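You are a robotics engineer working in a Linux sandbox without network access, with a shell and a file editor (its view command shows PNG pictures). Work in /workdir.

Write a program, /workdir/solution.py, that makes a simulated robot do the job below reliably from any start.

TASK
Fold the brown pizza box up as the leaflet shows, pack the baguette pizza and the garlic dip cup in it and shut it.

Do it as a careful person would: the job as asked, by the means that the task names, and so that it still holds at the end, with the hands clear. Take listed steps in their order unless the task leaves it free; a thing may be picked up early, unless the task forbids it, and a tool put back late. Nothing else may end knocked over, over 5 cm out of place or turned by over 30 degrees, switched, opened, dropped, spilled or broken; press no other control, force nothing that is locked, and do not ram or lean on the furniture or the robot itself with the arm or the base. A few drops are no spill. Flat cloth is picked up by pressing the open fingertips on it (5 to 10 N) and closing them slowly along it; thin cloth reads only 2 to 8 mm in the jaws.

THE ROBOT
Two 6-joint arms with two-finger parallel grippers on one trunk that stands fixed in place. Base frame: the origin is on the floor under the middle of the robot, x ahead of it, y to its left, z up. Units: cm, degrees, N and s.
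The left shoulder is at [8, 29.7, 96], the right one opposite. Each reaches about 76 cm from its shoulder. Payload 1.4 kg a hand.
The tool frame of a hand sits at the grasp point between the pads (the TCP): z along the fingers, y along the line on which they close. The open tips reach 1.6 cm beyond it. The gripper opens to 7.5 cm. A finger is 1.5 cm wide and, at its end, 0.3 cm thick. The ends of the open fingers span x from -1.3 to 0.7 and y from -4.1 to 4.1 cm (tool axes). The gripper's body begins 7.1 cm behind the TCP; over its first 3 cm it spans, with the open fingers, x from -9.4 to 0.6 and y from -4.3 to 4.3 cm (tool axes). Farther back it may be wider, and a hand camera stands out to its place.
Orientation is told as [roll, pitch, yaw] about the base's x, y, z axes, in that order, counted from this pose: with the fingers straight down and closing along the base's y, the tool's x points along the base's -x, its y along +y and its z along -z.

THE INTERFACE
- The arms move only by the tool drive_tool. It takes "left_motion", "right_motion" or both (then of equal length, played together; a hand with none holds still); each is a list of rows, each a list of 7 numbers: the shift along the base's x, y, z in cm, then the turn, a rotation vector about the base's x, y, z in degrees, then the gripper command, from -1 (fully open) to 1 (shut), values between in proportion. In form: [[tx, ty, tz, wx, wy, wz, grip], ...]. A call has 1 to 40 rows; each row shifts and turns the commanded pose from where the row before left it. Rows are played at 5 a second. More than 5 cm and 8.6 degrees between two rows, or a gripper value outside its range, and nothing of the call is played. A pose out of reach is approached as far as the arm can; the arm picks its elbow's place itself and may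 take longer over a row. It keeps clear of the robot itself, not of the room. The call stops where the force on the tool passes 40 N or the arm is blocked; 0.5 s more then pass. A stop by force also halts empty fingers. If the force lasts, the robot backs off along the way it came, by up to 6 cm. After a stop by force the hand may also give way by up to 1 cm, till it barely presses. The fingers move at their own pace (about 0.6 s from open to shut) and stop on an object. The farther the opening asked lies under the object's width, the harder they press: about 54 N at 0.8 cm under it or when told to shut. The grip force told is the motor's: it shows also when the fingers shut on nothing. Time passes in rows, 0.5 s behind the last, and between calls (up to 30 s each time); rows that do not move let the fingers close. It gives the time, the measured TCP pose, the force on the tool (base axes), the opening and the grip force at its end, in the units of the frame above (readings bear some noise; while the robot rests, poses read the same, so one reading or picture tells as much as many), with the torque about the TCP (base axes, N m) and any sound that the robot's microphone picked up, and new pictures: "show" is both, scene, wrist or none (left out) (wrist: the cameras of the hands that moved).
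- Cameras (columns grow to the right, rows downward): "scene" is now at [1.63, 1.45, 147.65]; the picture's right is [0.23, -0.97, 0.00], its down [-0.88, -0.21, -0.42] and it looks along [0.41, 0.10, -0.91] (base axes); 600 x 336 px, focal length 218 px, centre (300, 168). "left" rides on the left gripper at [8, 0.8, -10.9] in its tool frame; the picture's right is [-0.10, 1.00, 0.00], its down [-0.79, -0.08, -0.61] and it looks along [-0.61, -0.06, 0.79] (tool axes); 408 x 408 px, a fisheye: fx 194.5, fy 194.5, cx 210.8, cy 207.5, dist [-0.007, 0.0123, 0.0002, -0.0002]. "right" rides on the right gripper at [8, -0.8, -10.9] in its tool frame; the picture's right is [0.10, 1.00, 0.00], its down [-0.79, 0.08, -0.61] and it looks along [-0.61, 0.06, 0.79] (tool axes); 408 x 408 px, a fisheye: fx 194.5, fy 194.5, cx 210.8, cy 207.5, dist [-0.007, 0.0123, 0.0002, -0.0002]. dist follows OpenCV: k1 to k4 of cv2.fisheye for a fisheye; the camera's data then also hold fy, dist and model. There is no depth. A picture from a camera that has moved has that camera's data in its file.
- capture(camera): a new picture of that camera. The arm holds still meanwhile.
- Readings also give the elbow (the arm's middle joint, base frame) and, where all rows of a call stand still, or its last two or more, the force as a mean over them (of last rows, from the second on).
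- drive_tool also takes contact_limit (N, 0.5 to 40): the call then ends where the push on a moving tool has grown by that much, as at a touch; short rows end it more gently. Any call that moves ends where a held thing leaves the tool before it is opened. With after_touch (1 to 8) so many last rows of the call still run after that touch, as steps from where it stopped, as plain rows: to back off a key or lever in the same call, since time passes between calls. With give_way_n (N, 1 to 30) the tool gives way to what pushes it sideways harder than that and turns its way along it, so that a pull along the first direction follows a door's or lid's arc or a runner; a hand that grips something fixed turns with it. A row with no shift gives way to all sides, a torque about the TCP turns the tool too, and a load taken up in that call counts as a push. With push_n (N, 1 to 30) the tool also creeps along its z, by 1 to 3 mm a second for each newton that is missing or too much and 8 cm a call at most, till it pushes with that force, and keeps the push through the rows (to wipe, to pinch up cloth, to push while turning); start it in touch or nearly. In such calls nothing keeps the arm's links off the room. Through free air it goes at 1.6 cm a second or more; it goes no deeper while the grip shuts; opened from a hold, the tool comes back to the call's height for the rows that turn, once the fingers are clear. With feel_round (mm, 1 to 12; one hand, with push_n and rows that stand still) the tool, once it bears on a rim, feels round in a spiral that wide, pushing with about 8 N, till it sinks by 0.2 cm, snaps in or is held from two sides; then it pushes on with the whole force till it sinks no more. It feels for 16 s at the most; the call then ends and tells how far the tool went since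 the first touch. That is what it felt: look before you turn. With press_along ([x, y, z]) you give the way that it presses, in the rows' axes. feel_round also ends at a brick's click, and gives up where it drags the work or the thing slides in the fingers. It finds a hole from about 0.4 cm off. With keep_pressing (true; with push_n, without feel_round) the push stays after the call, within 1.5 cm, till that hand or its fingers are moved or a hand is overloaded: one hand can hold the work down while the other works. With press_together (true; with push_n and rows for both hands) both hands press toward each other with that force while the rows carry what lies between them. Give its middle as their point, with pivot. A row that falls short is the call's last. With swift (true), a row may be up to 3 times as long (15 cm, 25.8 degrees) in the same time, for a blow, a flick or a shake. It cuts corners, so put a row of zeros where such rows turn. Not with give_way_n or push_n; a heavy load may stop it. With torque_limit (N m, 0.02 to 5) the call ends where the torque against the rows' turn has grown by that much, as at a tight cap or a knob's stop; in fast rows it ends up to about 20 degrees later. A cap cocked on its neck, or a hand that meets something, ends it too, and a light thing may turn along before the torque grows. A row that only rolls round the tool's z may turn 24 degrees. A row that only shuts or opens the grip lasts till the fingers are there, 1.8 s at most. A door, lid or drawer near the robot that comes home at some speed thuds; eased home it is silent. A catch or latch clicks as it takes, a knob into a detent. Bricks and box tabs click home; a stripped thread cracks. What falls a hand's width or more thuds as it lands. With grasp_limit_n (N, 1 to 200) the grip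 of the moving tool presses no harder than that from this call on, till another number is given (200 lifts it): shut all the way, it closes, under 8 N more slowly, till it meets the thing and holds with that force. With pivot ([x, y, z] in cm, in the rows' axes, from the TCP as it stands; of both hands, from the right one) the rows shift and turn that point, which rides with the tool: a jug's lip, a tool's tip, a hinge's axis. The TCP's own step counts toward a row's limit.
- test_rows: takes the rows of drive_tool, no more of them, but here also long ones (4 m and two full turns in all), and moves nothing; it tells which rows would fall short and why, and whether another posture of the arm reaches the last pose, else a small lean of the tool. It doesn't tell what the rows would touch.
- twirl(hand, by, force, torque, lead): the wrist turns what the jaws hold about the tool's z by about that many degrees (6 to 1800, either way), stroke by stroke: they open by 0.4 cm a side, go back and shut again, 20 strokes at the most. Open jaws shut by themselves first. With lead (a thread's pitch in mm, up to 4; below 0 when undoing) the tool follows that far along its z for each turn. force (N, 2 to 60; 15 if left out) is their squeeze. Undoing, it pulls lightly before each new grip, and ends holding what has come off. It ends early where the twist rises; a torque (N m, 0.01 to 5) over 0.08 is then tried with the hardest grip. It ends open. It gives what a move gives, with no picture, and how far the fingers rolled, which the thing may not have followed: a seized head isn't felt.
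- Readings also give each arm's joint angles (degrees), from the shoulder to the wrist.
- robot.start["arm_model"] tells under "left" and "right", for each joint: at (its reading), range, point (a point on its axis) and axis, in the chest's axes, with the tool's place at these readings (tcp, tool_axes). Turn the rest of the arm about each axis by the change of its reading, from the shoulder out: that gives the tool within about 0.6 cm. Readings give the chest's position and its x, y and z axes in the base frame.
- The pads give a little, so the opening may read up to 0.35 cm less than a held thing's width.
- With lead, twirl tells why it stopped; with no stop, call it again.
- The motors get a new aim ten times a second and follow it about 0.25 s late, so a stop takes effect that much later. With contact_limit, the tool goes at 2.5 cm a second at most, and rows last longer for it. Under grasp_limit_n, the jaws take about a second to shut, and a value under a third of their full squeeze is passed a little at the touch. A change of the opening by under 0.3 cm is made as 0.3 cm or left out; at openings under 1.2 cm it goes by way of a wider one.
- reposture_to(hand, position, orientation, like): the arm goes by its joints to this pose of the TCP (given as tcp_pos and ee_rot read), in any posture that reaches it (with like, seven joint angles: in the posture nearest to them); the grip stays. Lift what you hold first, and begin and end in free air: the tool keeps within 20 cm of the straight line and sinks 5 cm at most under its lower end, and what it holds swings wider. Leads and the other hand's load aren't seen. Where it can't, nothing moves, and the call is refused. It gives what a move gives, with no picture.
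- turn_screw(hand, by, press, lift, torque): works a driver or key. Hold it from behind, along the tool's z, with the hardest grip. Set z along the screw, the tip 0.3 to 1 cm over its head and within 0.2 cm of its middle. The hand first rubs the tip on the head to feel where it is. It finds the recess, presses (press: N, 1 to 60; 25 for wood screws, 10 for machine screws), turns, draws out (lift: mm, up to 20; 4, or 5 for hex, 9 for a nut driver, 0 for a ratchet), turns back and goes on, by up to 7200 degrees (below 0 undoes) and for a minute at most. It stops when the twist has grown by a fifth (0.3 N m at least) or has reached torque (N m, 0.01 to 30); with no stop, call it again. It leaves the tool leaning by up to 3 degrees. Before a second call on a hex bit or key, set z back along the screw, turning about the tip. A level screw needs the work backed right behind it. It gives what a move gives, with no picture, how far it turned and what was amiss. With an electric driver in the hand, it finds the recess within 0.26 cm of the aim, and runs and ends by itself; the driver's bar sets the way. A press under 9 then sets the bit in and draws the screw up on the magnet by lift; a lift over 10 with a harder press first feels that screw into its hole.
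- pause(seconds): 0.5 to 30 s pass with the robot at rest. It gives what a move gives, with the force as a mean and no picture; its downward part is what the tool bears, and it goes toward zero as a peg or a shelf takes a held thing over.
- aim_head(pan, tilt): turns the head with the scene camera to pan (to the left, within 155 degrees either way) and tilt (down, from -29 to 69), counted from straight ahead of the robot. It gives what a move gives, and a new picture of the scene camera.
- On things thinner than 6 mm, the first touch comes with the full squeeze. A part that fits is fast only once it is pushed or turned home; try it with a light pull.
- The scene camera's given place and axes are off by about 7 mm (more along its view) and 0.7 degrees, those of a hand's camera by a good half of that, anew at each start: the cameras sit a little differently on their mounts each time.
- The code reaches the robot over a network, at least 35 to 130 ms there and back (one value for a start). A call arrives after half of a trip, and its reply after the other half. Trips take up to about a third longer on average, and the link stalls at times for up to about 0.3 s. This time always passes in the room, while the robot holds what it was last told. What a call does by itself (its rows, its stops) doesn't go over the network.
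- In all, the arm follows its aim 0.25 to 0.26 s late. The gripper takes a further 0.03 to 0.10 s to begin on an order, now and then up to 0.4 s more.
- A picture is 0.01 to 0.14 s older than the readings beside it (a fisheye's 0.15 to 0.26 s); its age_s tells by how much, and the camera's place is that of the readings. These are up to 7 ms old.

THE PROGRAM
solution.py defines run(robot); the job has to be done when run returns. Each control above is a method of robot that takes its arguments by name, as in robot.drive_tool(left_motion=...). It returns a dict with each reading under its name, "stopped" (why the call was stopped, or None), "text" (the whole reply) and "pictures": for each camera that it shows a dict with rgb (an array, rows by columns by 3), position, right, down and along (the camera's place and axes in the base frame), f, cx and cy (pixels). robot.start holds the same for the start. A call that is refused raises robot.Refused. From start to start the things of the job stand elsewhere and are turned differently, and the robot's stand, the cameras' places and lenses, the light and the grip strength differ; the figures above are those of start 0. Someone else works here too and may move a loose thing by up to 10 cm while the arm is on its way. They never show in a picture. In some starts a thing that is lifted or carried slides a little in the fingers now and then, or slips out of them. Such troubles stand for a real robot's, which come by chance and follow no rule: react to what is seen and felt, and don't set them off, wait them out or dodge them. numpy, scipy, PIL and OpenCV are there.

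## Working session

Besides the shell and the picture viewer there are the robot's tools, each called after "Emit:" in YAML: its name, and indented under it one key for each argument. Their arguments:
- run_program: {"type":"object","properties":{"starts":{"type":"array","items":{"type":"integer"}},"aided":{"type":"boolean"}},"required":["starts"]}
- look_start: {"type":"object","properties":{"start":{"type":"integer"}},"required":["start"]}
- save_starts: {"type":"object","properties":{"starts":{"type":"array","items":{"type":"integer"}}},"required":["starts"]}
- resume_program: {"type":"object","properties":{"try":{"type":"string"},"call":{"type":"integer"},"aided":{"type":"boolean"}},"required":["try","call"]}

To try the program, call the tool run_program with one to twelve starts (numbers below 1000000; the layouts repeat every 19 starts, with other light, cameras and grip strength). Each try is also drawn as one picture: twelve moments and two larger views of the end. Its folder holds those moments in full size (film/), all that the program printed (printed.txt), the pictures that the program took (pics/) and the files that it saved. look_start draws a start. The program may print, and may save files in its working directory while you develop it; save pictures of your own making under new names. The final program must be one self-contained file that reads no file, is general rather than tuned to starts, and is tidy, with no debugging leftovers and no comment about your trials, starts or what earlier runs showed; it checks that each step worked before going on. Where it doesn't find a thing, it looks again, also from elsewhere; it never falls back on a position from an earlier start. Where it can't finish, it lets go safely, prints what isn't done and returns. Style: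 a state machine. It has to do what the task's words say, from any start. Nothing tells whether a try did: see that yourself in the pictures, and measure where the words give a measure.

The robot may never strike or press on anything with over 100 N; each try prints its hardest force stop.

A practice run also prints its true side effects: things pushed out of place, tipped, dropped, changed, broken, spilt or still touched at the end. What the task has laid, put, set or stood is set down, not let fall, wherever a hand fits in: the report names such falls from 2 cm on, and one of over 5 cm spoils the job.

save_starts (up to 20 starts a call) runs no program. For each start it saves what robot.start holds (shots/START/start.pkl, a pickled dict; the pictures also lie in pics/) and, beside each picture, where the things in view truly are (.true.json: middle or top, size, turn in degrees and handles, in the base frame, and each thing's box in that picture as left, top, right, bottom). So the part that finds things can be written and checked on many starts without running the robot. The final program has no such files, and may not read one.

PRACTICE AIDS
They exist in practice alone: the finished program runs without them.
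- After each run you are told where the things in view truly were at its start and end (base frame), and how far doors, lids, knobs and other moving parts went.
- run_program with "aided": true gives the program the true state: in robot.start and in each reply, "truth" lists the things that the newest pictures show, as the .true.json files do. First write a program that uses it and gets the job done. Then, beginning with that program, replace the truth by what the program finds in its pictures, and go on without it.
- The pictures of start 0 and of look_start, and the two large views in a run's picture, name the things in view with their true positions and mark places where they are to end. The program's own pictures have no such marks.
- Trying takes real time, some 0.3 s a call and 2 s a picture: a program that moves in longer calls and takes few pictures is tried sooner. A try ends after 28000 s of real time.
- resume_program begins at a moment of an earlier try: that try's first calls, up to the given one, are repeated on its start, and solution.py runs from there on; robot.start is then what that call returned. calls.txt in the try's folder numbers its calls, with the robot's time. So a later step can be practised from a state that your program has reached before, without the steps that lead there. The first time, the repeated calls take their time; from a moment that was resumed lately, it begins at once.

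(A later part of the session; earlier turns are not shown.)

Emit:
run_program:
  starts: [53,54,55,56,26,29,19,21,22,24,27,32]
  aided: true

```text
start 53: the program ran to its end; ended at 1749 s after 692 calls; force stops 0; side effects: none; picture: runs/076_start53/film.png
truly, at the start (base frame, cm): brown pizza box middle [38.2, 20.7, 74.1], turned 2.0 degrees; baguette pizza middle [28.8, -8.0, 75.3], turned -141.0 degrees; brown pizza box inside top [38.2, 20.9, 74.3], turned 2.0 degrees; garlic dip cup middle [46.4, -4.7, 75.4], turned -157.0 degrees; brown pizza box left side middle [27.0, 20.3, 74.1], turned to 0.0 degrees (shut 90.0, open 0.0); brown pizza box back wall middle [37.7, 32.4, 74.1], turned to -0.0 degrees (shut 90.0, open 0.0); brown pizza box left back ear middle [26.5, 31.9, 74.1], turned to 0.0 degrees (shut 90.0, open 0.0); brown pizza box front wall middle [38.6, 9.0, 74.1], turned to -0.0 degrees (shut 90.0, open 0.0); brown pizza box left front ear middle [27.4, 8.3, 74.1], turned to -0.0 degrees (shut 90.0, open 0.0); brown pizza box wall top middle [38.7, 6.5, 74.1], turned to 0.0 degrees (shut 90.0, open 0.0); brown pizza box right side middle [49.4, 21.1, 74.1], turned to 0.0 degrees (shut 90.0, open 0.0); brown pizza box inner wall middle [38.8, 4.1, 74.1], turned to 0.0 degrees (shut 90.0, open 0.0); brown pizza box right back ear middle [48.9, 32.8, 74.1], turned to 0.0 degrees (shut 90.0, open 0.0); brown pizza box right front ear middle [49.8, 9.2, 74.1], turned to -0.0 degrees (shut 90.0, open 0.0); brown pizza box lid middle [37.3, 43.6, 74.1], turned to 0.0 degrees (shut 90.0, open 0.0); brown pizza box left lid wing middle [27.0, 43.5, 74.1], turned to 0.0 degrees (shut 90.0, open 0.0)
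truly, at the end (base frame, cm): brown pizza box inside top [41.2, 19.2, 74.3], turned 14.0 degrees; brown pizza box left back ear middle [32.6, 26.1, 76.3], turned to 93.0 degrees (shut 90.0, open 0.0); brown pizza box back wall middle [38.9, 28.3, 76.3], turned to 88.4 degrees (shut 90.0, open 0.0); brown pizza box left lid wing middle [32.8, 17.2, 76.5], turned to 89.3 degrees (shut 90.0, open 0.0); brown pizza box lid middle [41.1, 19.6, 78.2], turned to 93.2 degrees (shut 90.0, open 0.0); brown pizza box left side middle [32.5, 16.7, 76.3], turned to 89.4 degrees (shut 90.0, open 0.0)
truly, parts that move: brown pizza box left side turns from 90 (shut) to 0 (open) degrees: 0 at the start, 0 to 147.5 on the way, 89.4 at the end; brown pizza box back wall turns from 90 (shut) to 0 (open) degrees: -0 at the start, -0.1 to 90.6 on the way, 88.4 at the end; brown pizza box left back ear turns from 90 (shut) to 0 (open) degrees: 0 at the start, -31.3 to 170.2 on the way, 93 at the end; brown pizza box front wall turns from 90 (shut) to 0 (open) degrees: -0 at the start, -0.1 to 91 on the way, 89.4 at the end; brown pizza box left front ear turns from 90 (shut) to 0 (open) degrees: -0 at the start, -31.4 to 150.3 on the way, 89.5 at the end; brown pizza box wall top turns from 90 (shut) to 0 (open) degrees: 0 at the start, 0 to 98.1 on the way, 81.6 at the end; brown pizza box right side turns from 90 (shut) to 0 (open) degrees: 0 at the start, 0 to 152 on the way, 89.3 at the end; brown pizza box inner wall turns from 90 (shut) to 0 (open) degrees: 0 at the start, 0 to 109.7 on the way, 97.3 at the end

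start 54: the program ran to its end; ended at 1616 s after 657 calls; force stops 0; side effects: none; picture: runs/076_start54/film.png
truly, at the start (base frame, cm): brown pizza box middle [45.1, 22.0, 74.1], turned 18.0 degrees; baguette pizza middle [49.3, -10.5, 75.3], turned 20.0 degrees; brown pizza box inside top [45.1, 22.2, 74.3], turned 18.0 degrees; garlic dip cup middle [52.3, -1.1, 75.4], turned 179.0 degrees; brown pizza box left side middle [34.5, 18.6, 74.1], turned to 0.0 degrees (shut 90.0, open 0.0); brown pizza box left back ear middle [30.9, 29.7, 74.1], turned to 0.0 degrees (shut 90.0, open 0.0); brown pizza box back wall middle [41.5, 33.2, 74.1], turned to -0.0 degrees (shut 90.0, open 0.0); brown pizza box left front ear middle [38.2, 7.2, 74.1], turned to -0.0 degrees (shut 90.0, open 0.0); brown pizza box left lid wing middle [28.2, 40.9, 74.1], turned to 0.0 degrees (shut 90.0, open 0.0); brown pizza box lid middle [38.0, 43.8, 74.1], turned to 0.0 degrees (shut 90.0, open 0.0); brown pizza box front wall middle [48.8, 10.9, 74.1], turned to -0.0 degrees (shut 90.0, open 0.0); brown pizza box wall top middle [49.6, 8.5, 74.1], turned to 0.0 degrees (shut 90.0, open 0.0); brown pizza box right side middle [55.8, 25.5, 74.1], turned to 0.0 degrees (shut 90.0, open 0.0); brown pizza box right back ear middle [52.2, 36.6, 74.1], turned to 0.0 degrees (shut 90.0, open 0.0); brown pizza box inner wall middle [50.3, 6.2, 74.1], turned to 0.0 degrees (shut 90.0, open 0.0); brown pizza box right lid wing middle [47.7, 47.3, 74.1], turned to 0.0 degrees (shut 90.0, open 0.0)
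truly, at the end (base frame, cm): brown pizza box inside top [40.2, 15.9, 74.3], turned 7.0 degrees; brown pizza box left back ear middle [32.6, 24.1, 76.3], turned to 91.8 degrees (shut 90.0, open 0.0); brown pizza box back wall middle [39.1, 25.3, 76.3], turned to 89.0 degrees (shut 90.0, open 0.0); brown pizza box left lid wing middle [31.6, 15.1, 76.4], turned to 88.7 degrees (shut 90.0, open 0.0)
truly, parts that move: brown pizza box left side turns from 90 (shut) to 0 (open) degrees: 0 at the start, 0 to 149.9 on the way, 89.4 at the end; brown pizza box left back ear turns from 90 (shut) to 0 (open) degrees: 0 at the start, -41.7 to 162.1 on the way, 91.8 at the end; brown pizza box back wall turns from 90 (shut) to 0 (open) degrees: -0 at the start, -0.1 to 90.6 on the way, 89 at the end; brown pizza box left front ear turns from 90 (shut) to 0 (open) degrees: -0 at the start, -41.7 to 154.9 on the way, 89.5 at the end; brown pizza box left lid wing turns from 90 (shut) to 0 (open) degrees: 0 at the start, 0 to 154.6 on the way, 88.7 at the end; brown pizza box lid turns from 90 (shut) to 0 (open) degrees: 0 at the start, -0.7 to 93.1 on the way, 93.1 at the end; brown pizza box front wall turns from 90 (shut) to 0 (open) degrees: -0 at the start, -0.1 to 90.7 on the way, 89.4 at the end; brown pizza box wall top turns from 90 (shut) to 0 (open) degrees: 0 at the start, 0 to 98 on the way, 82.8 at the end

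start 55: the program ran to its end; ended at 1582 s after 624 calls; force stops 0; side effects: none; picture: runs/076_start55/film.png
truly, at the start (base frame, cm): brown pizza box middle [42.3, 20.7, 74.1], turned 12.0 degrees; baguette pizza middle [34.1, -9.8, 75.3], turned 177.0 degrees; brown pizza box inside top [42.3, 20.9, 74.3], turned 12.0 degrees; garlic dip cup middle [59.6, -11.3, 75.4], turned -24.0 degrees; brown pizza box left side middle [31.3, 18.5, 74.1], turned to 0.0 degrees (shut 90.0, open 0.0); brown pizza box left back ear middle [29.0, 29.9, 74.1], turned to 0.0 degrees (shut 90.0, open 0.0); brown pizza box back wall middle [40.0, 32.2, 74.1], turned to -0.0 degrees (shut 90.0, open 0.0); brown pizza box left front ear middle [33.7, 6.8, 74.1], turned to -0.0 degrees (shut 90.0, open 0.0); brown pizza box front wall middle [44.6, 9.2, 74.1], turned to -0.0 degrees (shut 90.0, open 0.0); brown pizza box left lid wing middle [27.6, 41.4, 74.1], turned to 0.0 degrees (shut 90.0, open 0.0); brown pizza box wall top middle [45.1, 6.8, 74.1], turned to 0.0 degrees (shut 90.0, open 0.0); brown pizza box right side middle [53.3, 22.9, 74.1], turned to 0.0 degrees (shut 90.0, open 0.0); brown pizza box lid middle [37.7, 43.2, 74.1], turned to 0.0 degrees (shut 90.0, open 0.0); brown pizza box right back ear middle [50.9, 34.4, 74.1], turned to 0.0 degrees (shut 90.0, open 0.0); brown pizza box inner wall middle [45.6, 4.4, 74.1], turned to 0.0 degrees (shut 90.0, open 0.0); brown pizza box right front ear middle [55.7, 11.2, 74.1], turned to -0.0 degrees (shut 90.0, open 0.0)
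truly, at the end (base frame, cm): brown pizza box middle [37.9, 16.0, 74.1], turned 8.0 degrees; brown pizza box inside top [37.9, 16.2, 74.3], turned 8.0 degrees; brown pizza box left back ear middle [30.0, 24.1, 76.3], turned to 92.1 degrees (shut 90.0, open 0.0); brown pizza box back wall middle [36.5, 25.5, 76.3], turned to 89.0 degrees (shut 90.0, open 0.0); brown pizza box lid middle [37.9, 16.6, 78.1], turned to 93.1 degrees (shut 90.0, open 0.0); brown pizza box left lid wing middle [29.4, 15.1, 76.5], turned to 89.5 degrees (shut 90.0, open 0.0); brown pizza box left side middle [29.0, 14.7, 76.3], turned to 89.4 degrees (shut 90.0, open 0.0)
truly, parts that move: brown pizza box left side turns from 90 (shut) to 0 (open) degrees: 0 at the start, 0 to 148.5 on the way, 89.4 at the end; brown pizza box left back ear turns from 90 (shut) to 0 (open) degrees: 0 at the start, -35.6 to 172 on the way, 92.1 at the end; brown pizza box back wall turns from 90 (shut) to 0 (open) degrees: -0 at the start, -0.1 to 90.6 on the way, 89 at the end; brown pizza box left front ear turns from 90 (shut) to 0 (open) degrees: -0 at the start, -35.7 to 149.7 on the way, 89.5 at the end; brown pizza box front wall turns from 90 (shut) to 0 (open) degrees: -0 at the start, -0.1 to 90.9 on the way, 89.4 at the end; brown pizza box left lid wing turns from 90 (shut) to 0 (open) degrees: 0 at the start, 0 to 155.5 on the way, 89.5 at the end; brown pizza box wall top turns from 90 (shut) to 0 (open) degrees: 0 at the start, 0 to 97.9 on the way, 80.2 at the end; brown pizza box right side turns from 90 (shut) to 0 (open) degrees: 0 at the start, 0 to 147.8 on the way, 89.4 at the end

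start 56: the program ran to its end; ended at 1627 s after 645 calls; force stops 1, the hardest at 40 N; side effects: none; picture: runs/076_start56/film.png
truly, at the start (base frame, cm): brown pizza box middle [51.8, 13.3, 74.1], turned 23.0 degrees; baguette pizza middle [61.2, -16.0, 75.3], turned -153.0 degrees; brown pizza box inside top [51.7, 13.5, 74.3], turned 23.0 degrees; garlic dip cup middle [42.5, -14.6, 75.4], turned -89.0 degrees; brown pizza box left back ear middle [36.9, 19.6, 74.1], turned to 0.0 degrees (shut 90.0, open 0.0); brown pizza box left side middle [41.5, 8.9, 74.1], turned to 0.0 degrees (shut 90.0, open 0.0); brown pizza box back wall middle [47.1, 24.1, 74.1], turned to -0.0 degrees (shut 90.0, open 0.0); brown pizza box left lid wing middle [33.2, 30.6, 74.1], turned to 0.0 degrees (shut 90.0, open 0.0); brown pizza box left front ear middle [46.2, -2.1, 74.1], turned to 0.0 degrees (shut 90.0, open 0.0); brown pizza box lid middle [42.7, 34.4, 74.1], turned to 0.0 degrees (shut 90.0, open 0.0); brown pizza box right back ear middle [57.4, 28.4, 74.1], turned to 0.0 degrees (shut 90.0, open 0.0); brown pizza box front wall middle [56.4, 2.5, 74.1], turned to -0.0 degrees (shut 90.0, open 0.0); brown pizza box right side middle [62.1, 17.7, 74.1], turned to 0.0 degrees (shut 90.0, open 0.0); brown pizza box right lid wing middle [52.0, 38.7, 74.1], turned to 0.0 degrees (shut 90.0, open 0.0); brown pizza box wall top middle [57.4, 0.3, 74.1], turned to 0.0 degrees (shut 90.0, open 0.0); brown pizza box lid flap middle [38.5, 44.3, 74.1], turned to 0.0 degrees (shut 90.0, open 0.0)
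truly, at the end (base frame, cm): brown pizza box middle [44.6, 17.3, 74.1], turned 1.0 degrees; brown pizza box inside top [44.6, 17.5, 74.3], turned 1.0 degrees; brown pizza box left back ear middle [37.8, 26.3, 76.3], turned to 92.7 degrees (shut 90.0, open 0.0); brown pizza box back wall middle [44.4, 26.9, 76.3], turned to 89.4 degrees (shut 90.0, open 0.0); brown pizza box left lid wing middle [36.0, 17.5, 76.4], turned to 91.0 degrees (shut 90.0, open 0.0); brown pizza box left side middle [35.5, 17.2, 76.3], turned to 89.4 degrees (shut 90.0, open 0.0)
truly, parts that move: brown pizza box left back ear turns from 90 (shut) to 0 (open) degrees: 0 at the start, -38.8 to 168.1 on the way, 92.7 at the end; brown pizza box left side turns from 90 (shut) to 0 (open) degrees: 0 at the start, 0 to 151.2 on the way, 89.4 at the end; brown pizza box back wall turns from 90 (shut) to 0 (open) degrees: -0 at the start, -0.1 to 90.7 on the way, 89.4 at the end; brown pizza box left lid wing turns from 90 (shut) to 0 (open) degrees: 0 at the start, 0 to 158.3 on the way, 91 at the end; brown pizza box left front ear turns from 90 (shut) to 0 (open) degrees: 0 at the start, -38.2 to 157.6 on the way, 89.5 at the end; brown pizza box lid turns from 90 (shut) to 0 (open) degrees: 0 at the start, -0.8 to 92.7 on the way, 92.7 at the end; brown pizza box right back ear turns from 90 (shut) to 0 (open) degrees: 0 at the start, -29.7 to 168.4 on the way, 92.7 at the end; brown pizza box front wall turns from 90 (shut) to 0 (open) degrees: -0 at the start, -0.1 to 90.7 on the way, 89.4 at the end

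start 26: the program ran to its end; ended at 1644 s after 643 calls; force stops 0; side effects: none; picture: runs/076_start26/film.png
truly, at the start (base frame, cm): brown pizza box middle [40.7, 20.2, 74.1], turned 25.0 degrees; baguette pizza middle [38.6, -3.0, 75.3], turned 3.0 degrees; brown pizza box inside top [40.6, 20.4, 74.3], turned 25.0 degrees; garlic dip cup middle [39.2, -15.0, 75.4], turned -1.0 degrees; brown pizza box left front ear middle [35.5, 4.7, 74.1], turned to -0.0 degrees (shut 90.0, open 0.0); brown pizza box left back ear middle [25.6, 26.1, 74.1], turned to 0.0 degrees (shut 90.0, open 0.0); brown pizza box back wall middle [35.8, 30.9, 74.1], turned to -0.0 degrees (shut 90.0, open 0.0); brown pizza box left side middle [30.5, 15.5, 74.1], turned to 0.0 degrees (shut 90.0, open 0.0); brown pizza box inner wall middle [47.6, 5.1, 74.1], turned to 0.0 degrees (shut 90.0, open 0.0); brown pizza box left lid wing middle [21.6, 37.0, 74.1], turned to 0.0 degrees (shut 90.0, open 0.0); brown pizza box wall top middle [46.6, 7.3, 74.1], turned to 0.0 degrees (shut 90.0, open 0.0); brown pizza box lid middle [31.1, 41.0, 74.1], turned to 0.0 degrees (shut 90.0, open 0.0); brown pizza box front wall middle [45.6, 9.6, 74.1], turned to -0.0 degrees (shut 90.0, open 0.0); brown pizza box right back ear middle [46.0, 35.5, 74.1], turned to 0.0 degrees (shut 90.0, open 0.0); brown pizza box right side middle [50.9, 24.9, 74.1], turned to 0.0 degrees (shut 90.0, open 0.0); brown pizza box right lid wing middle [40.3, 45.6, 74.1], turned to 0.0 degrees (shut 90.0, open 0.0)
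truly, at the end (base frame, cm): brown pizza box inside top [39.5, 17.6, 74.3], turned 3.0 degrees; brown pizza box back wall middle [39.0, 27.1, 76.3], turned to 87.2 degrees (shut 90.0, open 0.0); brown pizza box left lid wing middle [30.9, 17.5, 76.4], turned to 88.9 degrees (shut 90.0, open 0.0); brown pizza box left side middle [30.5, 17.0, 76.3], turned to 90.1 degrees (shut 90.0, open 0.0); brown pizza box lid middle [39.5, 18.2, 78.1], turned to 94.9 degrees (shut 90.0, open 0.0)
truly, parts that move: brown pizza box left front ear turns from 90 (shut) to 0 (open) degrees: -0 at the start, -41.3 to 146.9 on the way, 89.5 at the end; brown pizza box left back ear turns from 90 (shut) to 0 (open) degrees: 0 at the start, -41.2 to 170.6 on the way, 89.4 at the end; brown pizza box back wall turns from 90 (shut) to 0 (open) degrees: -0 at the start, -0.2 to 90.7 on the way, 87.2 at the end; brown pizza box left side turns from 90 (shut) to 0 (open) degrees: 0 at the start, 0 to 149.7 on the way, 90.1 at the end; brown pizza box inner wall turns from 90 (shut) to 0 (open) degrees: 0 at the start, -0.1 to 108.5 on the way, 94 at the end; brown pizza box left lid wing turns from 90 (shut) to 0 (open) degrees: 0 at the start, 0 to 154.2 on the way, 88.9 at the end; brown pizza box wall top turns from 90 (shut) to 0 (open) degrees: 0 at the start, 0 to 97.9 on the way, 85.1 at the end; brown pizza box lid turns from 90 (shut) to 0 (open) degrees: 0 at the start, -0.7 to 94.9 on the way, 94.9 at the end

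start 29: the program ran to its end; ended at 1995 s after 801 calls; force stops 2, the hardest at 40 N; side effects: none; picture: runs/076_start29/film.png
truly, at the start (base frame, cm): brown pizza box middle [34.5, 10.6, 74.1], turned -26.0 degrees; baguette pizza middle [28.2, -17.6, 75.3], turned -13.0 degrees; brown pizza box inside top [34.6, 10.8, 74.3], turned -26.0 degrees; garlic dip cup middle [45.2, -21.9, 75.4], turned 39.0 degrees; brown pizza box left side middle [24.4, 15.6, 74.1], turned to 0.0 degrees (shut 90.0, open 0.0); brown pizza box front wall middle [29.2, 0.1, 74.1], turned to -0.0 degrees (shut 90.0, open 0.0); brown pizza box back wall middle [39.7, 21.1, 74.1], turned to -0.0 degrees (shut 90.0, open 0.0); brown pizza box left front ear middle [19.1, 4.9, 74.1], turned to -0.0 degrees (shut 90.0, open 0.0); brown pizza box left back ear middle [29.7, 26.0, 74.1], turned to 0.0 degrees (shut 90.0, open 0.0); brown pizza box wall top middle [28.1, -2.1, 74.1], turned to 0.0 degrees (shut 90.0, open 0.0); brown pizza box right side middle [44.5, 5.6, 74.1], turned to 0.0 degrees (shut 90.0, open 0.0); brown pizza box inner wall middle [27.0, -4.3, 74.1], turned to 0.0 degrees (shut 90.0, open 0.0); brown pizza box right front ear middle [39.2, -5.1, 74.1], turned to -0.0 degrees (shut 90.0, open 0.0); brown pizza box right back ear middle [49.7, 16.1, 74.1], turned to 0.0 degrees (shut 90.0, open 0.0); brown pizza box lid middle [44.7, 31.1, 74.1], turned to 0.0 degrees (shut 90.0, open 0.0); brown pizza box left lid wing middle [35.6, 36.0, 74.1], turned to 0.0 degrees (shut 90.0, open 0.0)
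truly, at the end (base frame, cm): brown pizza box middle [37.5, 16.7, 74.1], turned 10.0 degrees; brown pizza box inside top [37.5, 16.9, 74.3], turned 10.0 degrees; brown pizza box left back ear middle [29.5, 24.6, 76.3], turned to 91.8 degrees (shut 90.0, open 0.0); brown pizza box back wall middle [35.9, 26.2, 76.3], turned to 88.9 degrees (shut 90.0, open 0.0); folded green t-shirt middle [39.2, 80.8, 76.9], turned -89.0 degrees; brown pizza box lid middle [37.5, 17.3, 78.1], turned to 93.2 degrees (shut 90.0, open 0.0); brown pizza box left lid wing middle [29.0, 15.6, 76.5], turned to 88.5 degrees (shut 90.0, open 0.0); folded green t-shirt middle [39.9, 81.1, 74.9], turned -91.0 degrees
truly, parts that move: brown pizza box left side turns from 90 (shut) to 0 (open) degrees: 0 at the start, 0 to 146.7 on the way, 89.4 at the end; brown pizza box front wall turns from 90 (shut) to 0 (open) degrees: -0 at the start, -0 to 90.7 on the way, 89.4 at the end; brown pizza box back wall turns from 90 (shut) to 0 (open) degrees: -0 at the start, -0.1 to 90.6 on the way, 88.9 at the end; brown pizza box left front ear turns from 90 (shut) to 0 (open) degrees: -0 at the start, -27.9 to 153.4 on the way, 89.5 at the end; brown pizza box left back ear turns from 90 (shut) to 0 (open) degrees: 0 at the start, -27.9 to 165.1 on the way, 91.8 at the end; brown pizza box wall top turns from 90 (shut) to 0 (open) degrees: 0 at the start, 0 to 98.1 on the way, 82.4 at the end; brown pizza box right side turns from 90 (shut) to 0 (open) degrees: 0 at the start, 0 to 151.7 on the way, 89.4 at the end; brown pizza box inner wall turns from 90 (shut) to 0 (open) degrees: 0 at the start, 0 to 109.7 on the way, 96.6 at the end

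start 19: the program ran to its end; ended at 1602 s after 632 calls; force stops 0; side effects: none; picture: runs/076_start19/film.png
truly, at the start (base frame, cm): brown pizza box middle [40.0, 25.4, 74.1], turned -15.0 degrees; baguette pizza middle [43.1, -3.2, 75.3], turned -5.0 degrees; brown pizza box inside top [40.0, 25.6, 74.3], turned -15.0 degrees; garlic dip cup middle [61.0, 14.1, 75.4], turned 53.0 degrees; brown pizza box left back ear middle [32.2, 39.6, 74.1], turned to 0.0 degrees (shut 90.0, open 0.0); brown pizza box left side middle [29.1, 28.3, 74.1], turned to 0.0 degrees (shut 90.0, open 0.0); brown pizza box back wall middle [43.0, 36.8, 74.1], turned to -0.0 degrees (shut 90.0, open 0.0); brown pizza box left lid wing middle [36.1, 50.5, 74.1], turned to 0.0 degrees (shut 90.0, open 0.0); brown pizza box left front ear middle [26.1, 16.8, 74.1], turned to -0.0 degrees (shut 90.0, open 0.0); brown pizza box lid middle [45.9, 47.6, 74.1], turned to 0.0 degrees (shut 90.0, open 0.0); brown pizza box front wall middle [36.9, 14.1, 74.1], turned to -0.0 degrees (shut 90.0, open 0.0); brown pizza box right back ear middle [53.8, 33.8, 74.1], turned to 0.0 degrees (shut 90.0, open 0.0); brown pizza box wall top middle [36.3, 11.7, 74.1], turned to 0.0 degrees (shut 90.0, open 0.0); brown pizza box right side middle [50.8, 22.5, 74.1], turned to 0.0 degrees (shut 90.0, open 0.0); brown pizza box inner wall middle [35.7, 9.3, 74.1], turned to 0.0 degrees (shut 90.0, open 0.0); brown pizza box right lid wing middle [55.9, 45.2, 74.1], turned to 0.0 degrees (shut 90.0, open 0.0)
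truly, at the end (base frame, cm): brown pizza box middle [38.4, 15.7, 74.1], turned 0.0 degrees; brown pizza box inside top [38.4, 15.9, 74.3], turned 0.0 degrees; brown pizza box left back ear middle [31.8, 24.8, 76.3], turned to 92.8 degrees (shut 90.0, open 0.0); brown pizza box back wall middle [38.4, 25.3, 76.3], turned to 89.4 degrees (shut 90.0, open 0.0); brown pizza box left lid wing middle [29.8, 16.0, 76.4], turned to 90.4 degrees (shut 90.0, open 0.0); brown pizza box left side middle [29.3, 15.7, 76.3], turned to 89.4 degrees (shut 90.0, open 0.0)
truly, parts that move: brown pizza box left back ear turns from 90 (shut) to 0 (open) degrees: 0 at the start, -27.9 to 167.5 on the way, 92.8 at the end; brown pizza box left side turns from 90 (shut) to 0 (open) degrees: 0 at the start, 0 to 146.4 on the way, 89.4 at the end; brown pizza box back wall turns from 90 (shut) to 0 (open) degrees: -0 at the start, -0.8 to 90.6 on the way, 89.4 at the end; brown pizza box left lid wing turns from 90 (shut) to 0 (open) degrees: 0 at the start, 0 to 158.4 on the way, 90.4 at the end; brown pizza box left front ear turns from 90 (shut) to 0 (open) degrees: -0 at the start, -27.9 to 156.2 on the way, 89.5 at the end; brown pizza box lid turns from 90 (shut) to 0 (open) degrees: 0 at the start, -0.7 to 92.7 on the way, 92.7 at the end; brown pizza box front wall turns from 90 (shut) to 0 (open) degrees: -0 at the start, -0.1 to 90.8 on the way, 89.4 at the end; brown pizza box right back ear turns from 90 (shut) to 0 (open) degrees: 0 at the start, -37.5 to 162.3 on the way, 90.6 at the end

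start 21: the program ran to its end; ended at 1933 s after 763 calls; force stops 0; side effects: none; picture: runs/076_start21/film.png
truly, at the start (base frame, cm): brown pizza box middle [39.1, 21.7, 74.1], turned 15.0 degrees; baguette pizza middle [30.0, -1.8, 75.3], turned -38.0 degrees; brown pizza box inside top [39.1, 21.8, 74.3], turned 15.0 degrees; garlic dip cup middle [57.3, -10.7, 75.4], turned -122.0 degrees; brown pizza box left side middle [28.3, 18.8, 74.1], turned to 0.0 degrees (shut 90.0, open 0.0); brown pizza box back wall middle [36.2, 33.0, 74.1], turned to -0.0 degrees (shut 90.0, open 0.0); brown pizza box left back ear middle [25.4, 30.1, 74.1], turned to 0.0 degrees (shut 90.0, open 0.0); brown pizza box right side middle [50.0, 24.5, 74.1], turned to 0.0 degrees (shut 90.0, open 0.0); brown pizza box front wall middle [42.1, 10.3, 74.1], turned to -0.0 degrees (shut 90.0, open 0.0); brown pizza box right back ear middle [47.0, 35.8, 74.1], turned to 0.0 degrees (shut 90.0, open 0.0); brown pizza box left front ear middle [31.3, 7.3, 74.1], turned to -0.0 degrees (shut 90.0, open 0.0); brown pizza box wall top middle [42.8, 7.9, 74.1], turned to 0.0 degrees (shut 90.0, open 0.0); brown pizza box inner wall middle [43.4, 5.6, 74.1], turned to 0.0 degrees (shut 90.0, open 0.0); brown pizza box lid middle [33.3, 43.8, 74.1], turned to 0.0 degrees (shut 90.0, open 0.0); brown pizza box right front ear middle [53.0, 13.0, 74.1], turned to -0.0 degrees (shut 90.0, open 0.0); brown pizza box left lid wing middle [23.3, 41.5, 74.1], turned to 0.0 degrees (shut 90.0, open 0.0)
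truly, at the end (base frame, cm): brown pizza box middle [37.9, 16.2, 74.1], turned 11.0 degrees; brown pizza box inside top [37.9, 16.4, 74.3], turned 11.0 degrees; brown pizza box left back ear middle [29.7, 23.9, 76.3], turned to 92.5 degrees (shut 90.0, open 0.0); brown pizza box back wall middle [36.1, 25.6, 76.3], turned to 89.4 degrees (shut 90.0, open 0.0); brown pizza box lid middle [37.8, 16.8, 78.1], turned to 92.7 degrees (shut 90.0, open 0.0); brown pizza box left lid wing middle [29.4, 14.9, 76.4], turned to 89.9 degrees (shut 90.0, open 0.0)
truly, parts that move: brown pizza box left side turns from 90 (shut) to 0 (open) degrees: 0 at the start, 0 to 147.6 on the way, 89.4 at the end; brown pizza box back wall turns from 90 (shut) to 0 (open) degrees: -0 at the start, -0.1 to 90.6 on the way, 89.4 at the end; brown pizza box left back ear turns from 90 (shut) to 0 (open) degrees: 0 at the start, -32.2 to 172 on the way, 92.5 at the end; brown pizza box right side turns from 90 (shut) to 0 (open) degrees: 0 at the start, 0 to 150 on the way, 89.4 at the end; brown pizza box front wall turns from 90 (shut) to 0 (open) degrees: -0 at the start, -0.1 to 90.8 on the way, 89.4 at the end; brown pizza box right back ear turns from 90 (shut) to 0 (open) degrees: 0 at the start, -42.1 to 161.6 on the way, 92.4 at the end; brown pizza box left front ear turns from 90 (shut) to 0 (open) degrees: -0 at the start, -32.2 to 149.3 on the way, 89.5 at the end; brown pizza box wall top turns from 90 (shut) to 0 (open) degrees: 0 at the start, 0 to 98.3 on the way, 81.1 at the end

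start 22: the program ran to its end; ended at 2223 s after 844 calls; force stops 0; side effects: baguette pizza broken; baguette pizza was dropped, not set down; baguette pizza was let fall 5 cm into its place; picture: runs/076_start22/film.png
truly, at the start (base frame, cm): brown pizza box middle [36.3, 5.9, 74.1], turned -15.0 degrees; baguette pizza middle [29.3, -15.7, 75.3], turned -175.0 degrees; brown pizza box inside top [36.3, 6.0, 74.3], turned -15.0 degrees; garlic dip cup middle [60.7, -15.1, 75.4], turned -156.0 degrees; brown pizza box left side middle [25.4, 8.7, 74.1], turned to 0.0 degrees (shut 90.0, open 0.0); brown pizza box back wall middle [39.2, 17.2, 74.1], turned to -0.0 degrees (shut 90.0, open 0.0); brown pizza box front wall middle [33.3, -5.5, 74.1], turned to -0.0 degrees (shut 90.0, open 0.0); brown pizza box left back ear middle [28.4, 20.0, 74.1], turned to 0.0 degrees (shut 90.0, open 0.0); brown pizza box left front ear middle [22.4, -2.9, 74.1], turned to -0.0 degrees (shut 90.0, open 0.0); brown pizza box right side middle [47.1, 3.0, 74.1], turned to 0.0 degrees (shut 90.0, open 0.0); brown pizza box wall top middle [32.7, -7.9, 74.1], turned to 0.0 degrees (shut 90.0, open 0.0); brown pizza box inner wall middle [32.1, -10.3, 74.1], turned to 0.0 degrees (shut 90.0, open 0.0); brown pizza box right back ear middle [50.0, 14.3, 74.1], turned to 0.0 degrees (shut 90.0, open 0.0); brown pizza box right front ear middle [44.1, -8.5, 74.1], turned to -0.0 degrees (shut 90.0, open 0.0); brown pizza box lid middle [42.1, 28.0, 74.1], turned to 0.0 degrees (shut 90.0, open 0.0); brown pizza box left lid wing middle [32.2, 30.9, 74.1], turned to 0.0 degrees (shut 90.0, open 0.0)
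truly, at the end (base frame, cm): brown pizza box middle [39.9, 16.9, 74.1], turned 10.0 degrees; brown pizza box inside top [39.9, 17.1, 74.3], turned 10.0 degrees; brown pizza box left back ear middle [31.8, 24.8, 76.3], turned to 91.8 degrees (shut 90.0, open 0.0); brown pizza box back wall middle [38.3, 26.4, 76.3], turned to 88.6 degrees (shut 90.0, open 0.0); brown pizza box left lid wing middle [31.4, 15.8, 76.5], turned to 90.9 degrees (shut 90.0, open 0.0); brown pizza box lid middle [39.8, 17.5, 78.1], turned to 93.5 degrees (shut 90.0, open 0.0); brown pizza box left side middle [31.0, 15.3, 76.3], turned to 89.4 degrees (shut 90.0, open 0.0)
truly, parts that move: brown pizza box left side turns from 90 (shut) to 0 (open) degrees: 0 at the start, 0 to 146.1 on the way, 89.4 at the end; brown pizza box back wall turns from 90 (shut) to 0 (open) degrees: -0 at the start, -1 to 90.6 on the way, 88.6 at the end; brown pizza box front wall turns from 90 (shut) to 0 (open) degrees: -0 at the start, -0.1 to 91 on the way, 89.4 at the end; brown pizza box left back ear turns from 90 (shut) to 0 (open) degrees: 0 at the start, -27.7 to 169.3 on the way, 91.8 at the end; brown pizza box left front ear turns from 90 (shut) to 0 (open) degrees: -0 at the start, -27.7 to 151.6 on the way, 89.5 at the end; brown pizza box right side turns from 90 (shut) to 0 (open) degrees: 0 at the start, 0 to 147.6 on the way, 89.4 at the end; brown pizza box wall top turns from 90 (shut) to 0 (open) degrees: 0 at the start, 0 to 91.3 on the way, 79.6 at the end; brown pizza box inner wall turns from 90 (shut) to 0 (open) degrees: 0 at the start, 0 to 110 on the way, 99.3 at the end

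start 24: the program ran to its end; ended at 1509 s after 587 calls; force stops 0; side effects: none; picture: runs/076_start24/film.png
truly, at the start (base frame, cm): brown pizza box middle [47.3, 13.4, 74.1], turned -17.0 degrees; baguette pizza middle [43.9, -8.3, 75.3], turned 144.0 degrees; brown pizza box inside top [47.4, 13.5, 74.3], turned -17.0 degrees; garlic dip cup middle [64.3, -4.7, 75.4], turned 177.0 degrees; brown pizza box left side middle [36.6, 16.6, 74.1], turned to 0.0 degrees (shut 90.0, open 0.0); brown pizza box left front ear middle [33.1, 5.2, 74.1], turned to 0.0 degrees (shut 90.0, open 0.0); brown pizza box left back ear middle [40.0, 27.8, 74.1], turned to 0.0 degrees (shut 90.0, open 0.0); brown pizza box front wall middle [43.9, 2.1, 74.1], turned to -0.0 degrees (shut 90.0, open 0.0); brown pizza box wall top middle [43.2, -0.2, 74.1], turned to -0.0 degrees (shut 90.0, open 0.0); brown pizza box inner wall middle [42.5, -2.6, 74.1], turned to -0.0 degrees (shut 90.0, open 0.0); brown pizza box back wall middle [50.7, 24.6, 74.1], turned to -0.0 degrees (shut 90.0, open 0.0); brown pizza box left lid wing middle [44.2, 38.6, 74.1], turned to 0.0 degrees (shut 90.0, open 0.0); brown pizza box right side middle [58.1, 10.1, 74.1], turned to 0.0 degrees (shut 90.0, open 0.0); brown pizza box right front ear middle [54.6, -1.3, 74.1], turned to -0.0 degrees (shut 90.0, open 0.0); brown pizza box lid middle [54.0, 35.3, 74.1], turned to 0.0 degrees (shut 90.0, open 0.0); brown pizza box right back ear middle [61.4, 21.3, 74.1], turned to 0.0 degrees (shut 90.0, open 0.0)
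truly, at the end (base frame, cm): brown pizza box inside top [38.1, 16.2, 74.3], turned 0.0 degrees; brown pizza box left back ear middle [31.6, 25.3, 76.3], turned to 89.5 degrees (shut 90.0, open 0.0); brown pizza box back wall middle [38.2, 25.6, 76.3], turned to 88.8 degrees (shut 90.0, open 0.0); brown pizza box left lid wing middle [29.5, 16.4, 76.5], turned to 87.7 degrees (shut 90.0, open 0.0); brown pizza box left side middle [29.1, 16.0, 76.3], turned to 89.7 degrees (shut 90.0, open 0.0); brown pizza box lid middle [38.1, 16.6, 78.1], turned to 93.2 degrees (shut 90.0, open 0.0)
truly, parts that move: brown pizza box left side turns from 90 (shut) to 0 (open) degrees: 0 at the start, 0 to 148.8 on the way, 89.7 at the end; brown pizza box left front ear turns from 90 (shut) to 0 (open) degrees: 0 at the start, -37.2 to 153.6 on the way, 89.5 at the end; brown pizza box left back ear turns from 90 (shut) to 0 (open) degrees: 0 at the start, -37.2 to 172 on the way, 89.5 at the end; brown pizza box front wall turns from 90 (shut) to 0 (open) degrees: -0 at the start, -0.1 to 90.9 on the way, 89.4 at the end; brown pizza box wall top turns from 90 (shut) to 0 (open) degrees: -0 at the start, -0 to 97.8 on the way, 80.3 at the end; brown pizza box inner wall turns from 90 (shut) to 0 (open) degrees: -0 at the start, -0 to 109.6 on the way, 98.6 at the end; brown pizza box back wall turns from 90 (shut) to 0 (open) degrees: -0 at the start, -0.1 to 90.6 on the way, 88.8 at the end; brown pizza box left lid wing turns from 90 (shut) to 0 (open) degrees: 0 at the start, 0 to 152.2 on the way, 87.7 at the end

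start 27: the program ran to its end; ended at 1509 s after 616 calls; force stops 0; side effects: none; picture: runs/076_start27/film.png
truly, at the start (base frame, cm): brown pizza box middle [39.1, -6.2, 74.1], turned 11.0 degrees; baguette pizza middle [56.2, -26.1, 75.3], turned 13.0 degrees; brown pizza box inside top [39.1, -6.0, 74.3], turned 11.0 degrees; garlic dip cup middle [60.8, -9.1, 75.4], turned 71.0 degrees; brown pizza box left back ear middle [25.9, 3.2, 74.1], turned to 0.0 degrees (shut 90.0, open 0.0); brown pizza box left lid wing middle [24.7, 14.7, 74.1], turned to 0.0 degrees (shut 90.0, open 0.0); brown pizza box back wall middle [36.9, 5.3, 74.1], turned to -0.0 degrees (shut 90.0, open 0.0); brown pizza box left side middle [28.1, -8.3, 74.1], turned to 0.0 degrees (shut 90.0, open 0.0); brown pizza box lid middle [34.8, 16.3, 74.1], turned to 0.0 degrees (shut 90.0, open 0.0); brown pizza box left front ear middle [30.3, -20.0, 74.1], turned to -0.0 degrees (shut 90.0, open 0.0); brown pizza box inner wall middle [42.2, -22.6, 74.1], turned to 0.0 degrees (shut 90.0, open 0.0); brown pizza box wall top middle [41.7, -20.2, 74.1], turned to 0.0 degrees (shut 90.0, open 0.0); brown pizza box front wall middle [41.3, -17.7, 74.1], turned to -0.0 degrees (shut 90.0, open 0.0); brown pizza box right back ear middle [47.9, 7.3, 74.1], turned to 0.0 degrees (shut 90.0, open 0.0); brown pizza box right lid wing middle [44.9, 18.5, 74.1], turned to 0.0 degrees (shut 90.0, open 0.0); brown pizza box lid flap middle [32.8, 26.9, 74.1], turned to 0.0 degrees (shut 90.0, open 0.0)
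truly, at the end (base frame, cm): brown pizza box inside top [38.3, 9.3, 74.3], turned 5.0 degrees; brown pizza box back wall middle [37.6, 18.7, 76.3], turned to 87.2 degrees (shut 90.0, open 0.0)
truly, parts that move: brown pizza box left back ear turns from 90 (shut) to 0 (open) degrees: 0 at the start, -33 to 171.9 on the way, 89.3 at the end; brown pizza box left lid wing turns from 90 (shut) to 0 (open) degrees: 0 at the start, 0 to 153.8 on the way, 88.6 at the end; brown pizza box back wall turns from 90 (shut) to 0 (open) degrees: -0 at the start, -0.1 to 90.6 on the way, 87.2 at the end; brown pizza box left side turns from 90 (shut) to 0 (open) degrees: 0 at the start, 0 to 147.8 on the way, 89.7 at the end; brown pizza box lid turns from 90 (shut) to 0 (open) degrees: 0 at the start, -0.6 to 94.9 on the way, 94.9 at the end; brown pizza box left front ear turns from 90 (shut) to 0 (open) degrees: -0 at the start, -33 to 152.7 on the way, 89.5 at the end; brown pizza box inner wall turns from 90 (shut) to 0 (open) degrees: 0 at the start, 0 to 109.5 on the way, 97.3 at the end; brown pizza box wall top turns from 90 (shut) to 0 (open) degrees: 0 at the start, 0 to 97.9 on the way, 81.7 at the end

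start 32: the program ran to its end; ended at 1956 s after 771 calls; force stops 0; side effects: none; picture: runs/076_start32/film.png
truly, at the start (base frame, cm): brown pizza box middle [43.5, 12.5, 74.1], turned 3.0 degrees; baguette pizza middle [39.5, -15.5, 75.3], turned 109.0 degrees; brown pizza box inside top [43.5, 12.6, 74.3], turned 3.0 degrees; garlic dip cup middle [62.0, -10.5, 75.4], turned 32.0 degrees; brown pizza box left side middle [32.3, 11.9, 74.1], turned to 0.0 degrees (shut 90.0, open 0.0); brown pizza box left front ear middle [32.9, 0.0, 74.1], turned to -0.0 degrees (shut 90.0, open 0.0); brown pizza box left back ear middle [31.7, 23.5, 74.1], turned to 0.0 degrees (shut 90.0, open 0.0); brown pizza box inner wall middle [44.4, -4.2, 74.1], turned to 0.0 degrees (shut 90.0, open 0.0); brown pizza box wall top middle [44.2, -1.7, 74.1], turned to 0.0 degrees (shut 90.0, open 0.0); brown pizza box front wall middle [44.1, 0.8, 74.1], turned to -0.0 degrees (shut 90.0, open 0.0); brown pizza box back wall middle [42.9, 24.2, 74.1], turned to -0.0 degrees (shut 90.0, open 0.0); brown pizza box right side middle [54.7, 13.1, 74.1], turned to 0.0 degrees (shut 90.0, open 0.0); brown pizza box left lid wing middle [32.0, 35.1, 74.1], turned to 0.0 degrees (shut 90.0, open 0.0); brown pizza box right front ear middle [55.3, 1.1, 74.1], turned to -0.0 degrees (shut 90.0, open 0.0); brown pizza box right back ear middle [54.1, 24.7, 74.1], turned to 0.0 degrees (shut 90.0, open 0.0); brown pizza box lid middle [42.3, 35.4, 74.1], turned to 0.0 degrees (shut 90.0, open 0.0)
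truly, at the end (base frame, cm): brown pizza box middle [41.9, 13.4, 74.1], turned 9.0 degrees; brown pizza box inside top [41.9, 13.6, 74.3], turned 9.0 degrees; brown pizza box left back ear middle [34.0, 21.5, 76.3], turned to 91.6 degrees (shut 90.0, open 0.0); brown pizza box back wall middle [40.5, 22.9, 76.3], turned to 88.7 degrees (shut 90.0, open 0.0)
truly, parts that move: brown pizza box left side turns from 90 (shut) to 0 (open) degrees: 0 at the start, 0 to 151.3 on the way, 89.4 at the end; brown pizza box left front ear turns from 90 (shut) to 0 (open) degrees: -0 at the start, -38.8 to 154.9 on the way, 89.5 at the end; brown pizza box left back ear turns from 90 (shut) to 0 (open) degrees: 0 at the start, -39.3 to 162 on the way, 91.6 at the end; brown pizza box inner wall turns from 90 (shut) to 0 (open) degrees: 0 at the start, -0.1 to 111 on the way, 99.1 at the end; brown pizza box wall top turns from 90 (shut) to 0 (open) degrees: 0 at the start, 0 to 97.7 on the way, 79.8 at the end; brown pizza box front wall turns from 90 (shut) to 0 (open) degrees: -0 at the start, -0.1 to 90.7 on the way, 89.4 at the end; brown pizza box back wall turns from 90 (shut) to 0 (open) degrees: -0 at the start, -0.2 to 90.6 on the way, 88.7 at the end; brown pizza box right side turns from 90 (shut) to 0 (open) degrees: 0 at the start, 0 to 147.9 on the way, 89.4 at the end
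```

```bash
cd /workdir; ./S
```

```text
076_start19 13s 2s 
    roll_front: the inner wall does not roll over 2s 
    roll_front: the tabs do not click [#380 box moved 0.5 1.7 1.0] 14s 
    END t=1602 #632 back=89 wing-=90 lid=93 wing+=90 flap=88
076_start21 13s 2s [#305 box moved 0.2 2.0 2.0] [#313 box moved 0.0 -2.2 1.0] 
    roll_front: the inner wall does not roll over 2s 
    roll_front: the tabs do not click [#518 ! stopped in row 8 (left hand): the arm was blocked (ha] 25s 
    pack: the cup has been moved 
    END t=1933 #763 back=89 lid=93 wing-=90 flap=87 wing+=88
076_start22 11s 2s 
    roll_front: the tabs do not click 3s 
    roll_front: the tabs do not click 
    roll_front: the tabs do not click 
    roll_front: the tabs do not click [#474 ! left hand out of reach, approached as far as the arm ] 15s 
    pack: the baguette is not in the fingers 
    pack: the baguette is not in the fingers 
    pack: the baguette is not in the fingers 
    pack: the baguette is not in the fingers 
    END t=2223 #844 back=89 lid=94 wing-=91 flap=86 wing+=89
076_start24 13s 2s 2s 14s 
    END t=1509 #587 back=89 wing-=88 lid=93 flap=87 wing+=90
076_start26 13s 2s 2s 20s 
    shut: the arms cannot reach for the next move 
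    shut: the arms cannot reach for the next move 
    END t=1644 #643 back=87 wing-=89 lid=95 wing+=93 flap=85
076_start27 14s 2s [#302 box moved 0.3 1.8 2.0] [#313 ! left hand out of reach, approached as far as the arm ] 2s [#322 ! left hand out of reach, approached as far as the arm ] 18s 
    END t=1509 #616 wing-=89 back=87 lid=95 wing+=92 flap=85
076_start29 [#150 ! stopped in row 2 (left hand): the force on the tool p] [#170 ! stopped in row 7 (left hand): the force on the tool p] 14s 2s 
    roll_front: the arms cannot reach for the next move 2s 
    roll_front: the inner wall does not roll over 
    roll_front: the tabs do not click 
    roll_front: the tabs do not click 20s 
    END t=1995 #801 back=89 lid=93 wing-=88 flap=87 wing+=89
076_start32 13s 2s [#303 box moved 0.1 2.0 1.0] [#311 box moved 0.1 -2.5 2.0] 
    roll_front: the inner wall does not roll over 2s 
    roll_front: the tabs do not click 
    roll_front: the tabs do not click 
    roll_front: the tabs do not click 
    roll_front: the tabs do not click 
    roll_front: the tabs do not click 
    roll_front: the tabs do not click 15s 
    END t=1956 #771 back=89 wing-=91 lid=93 flap=87 wing+=88
076_start53 11s 2s [#335 box moved -0.1 1.8 1.0] 
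    roll_front: the inner wall does not roll over 2s [#376 ! left hand out of reach, approached as far as the arm ] [#461 ! left hand out of reach, approached as far as the arm ] 17s [#677 ! left hand out of reach, approached as far as the arm ] 
    END t=1749 #692 back=88 lid=93 wing-=89 flap=87 wing+=90
076_start54 12s 2s [#316 box moved -0.1 2.4 0.0] [#324 box moved 0.0 -1.9 1.0] 
    roll_front: the inner wall does not roll over 3s 
    roll_front: the tabs do not click [#380 ! left hand out of reach, approached as far as the arm ] [#389 ! left hand out of reach, approached as far as the arm ] [#390 ! left hand out of reach, approached as far as the arm ] [#391 ! left hand out of reach, approached as far as the arm ] [#392 ! left hand out of reach, approached as far as the arm ] 
    crease_lid: the left hand does not get to its place 15s 
    pack: the baguette is not in the fingers [#642 ! left hand out of reach, approached as far as the arm ] 
    END t=1616 #657 back=89 wing-=89 lid=93 wing+=89 flap=87
076_start55 13s 2s [#305 box moved 0.1 2.1 2.0] [#313 box moved 0.0 -2.1 1.0] 
    roll_front: the inner wall does not roll over 2s 
    roll_front: the tabs do not click 
    roll_front: the tabs do not click 13s 
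    END t=1582 #624 back=89 wing-=90 lid=93 flap=87 wing+=88
076_start56 [#79 ! stopped in row 16 (left hand): the force on the tool p] 13s 2s 
    roll_front: the inner wall does not roll over 3s 
    roll_front: the tabs do not click 15s 
    END t=1627 #645 back=89 wing-=91 lid=93 wing+=88 flap=87
```

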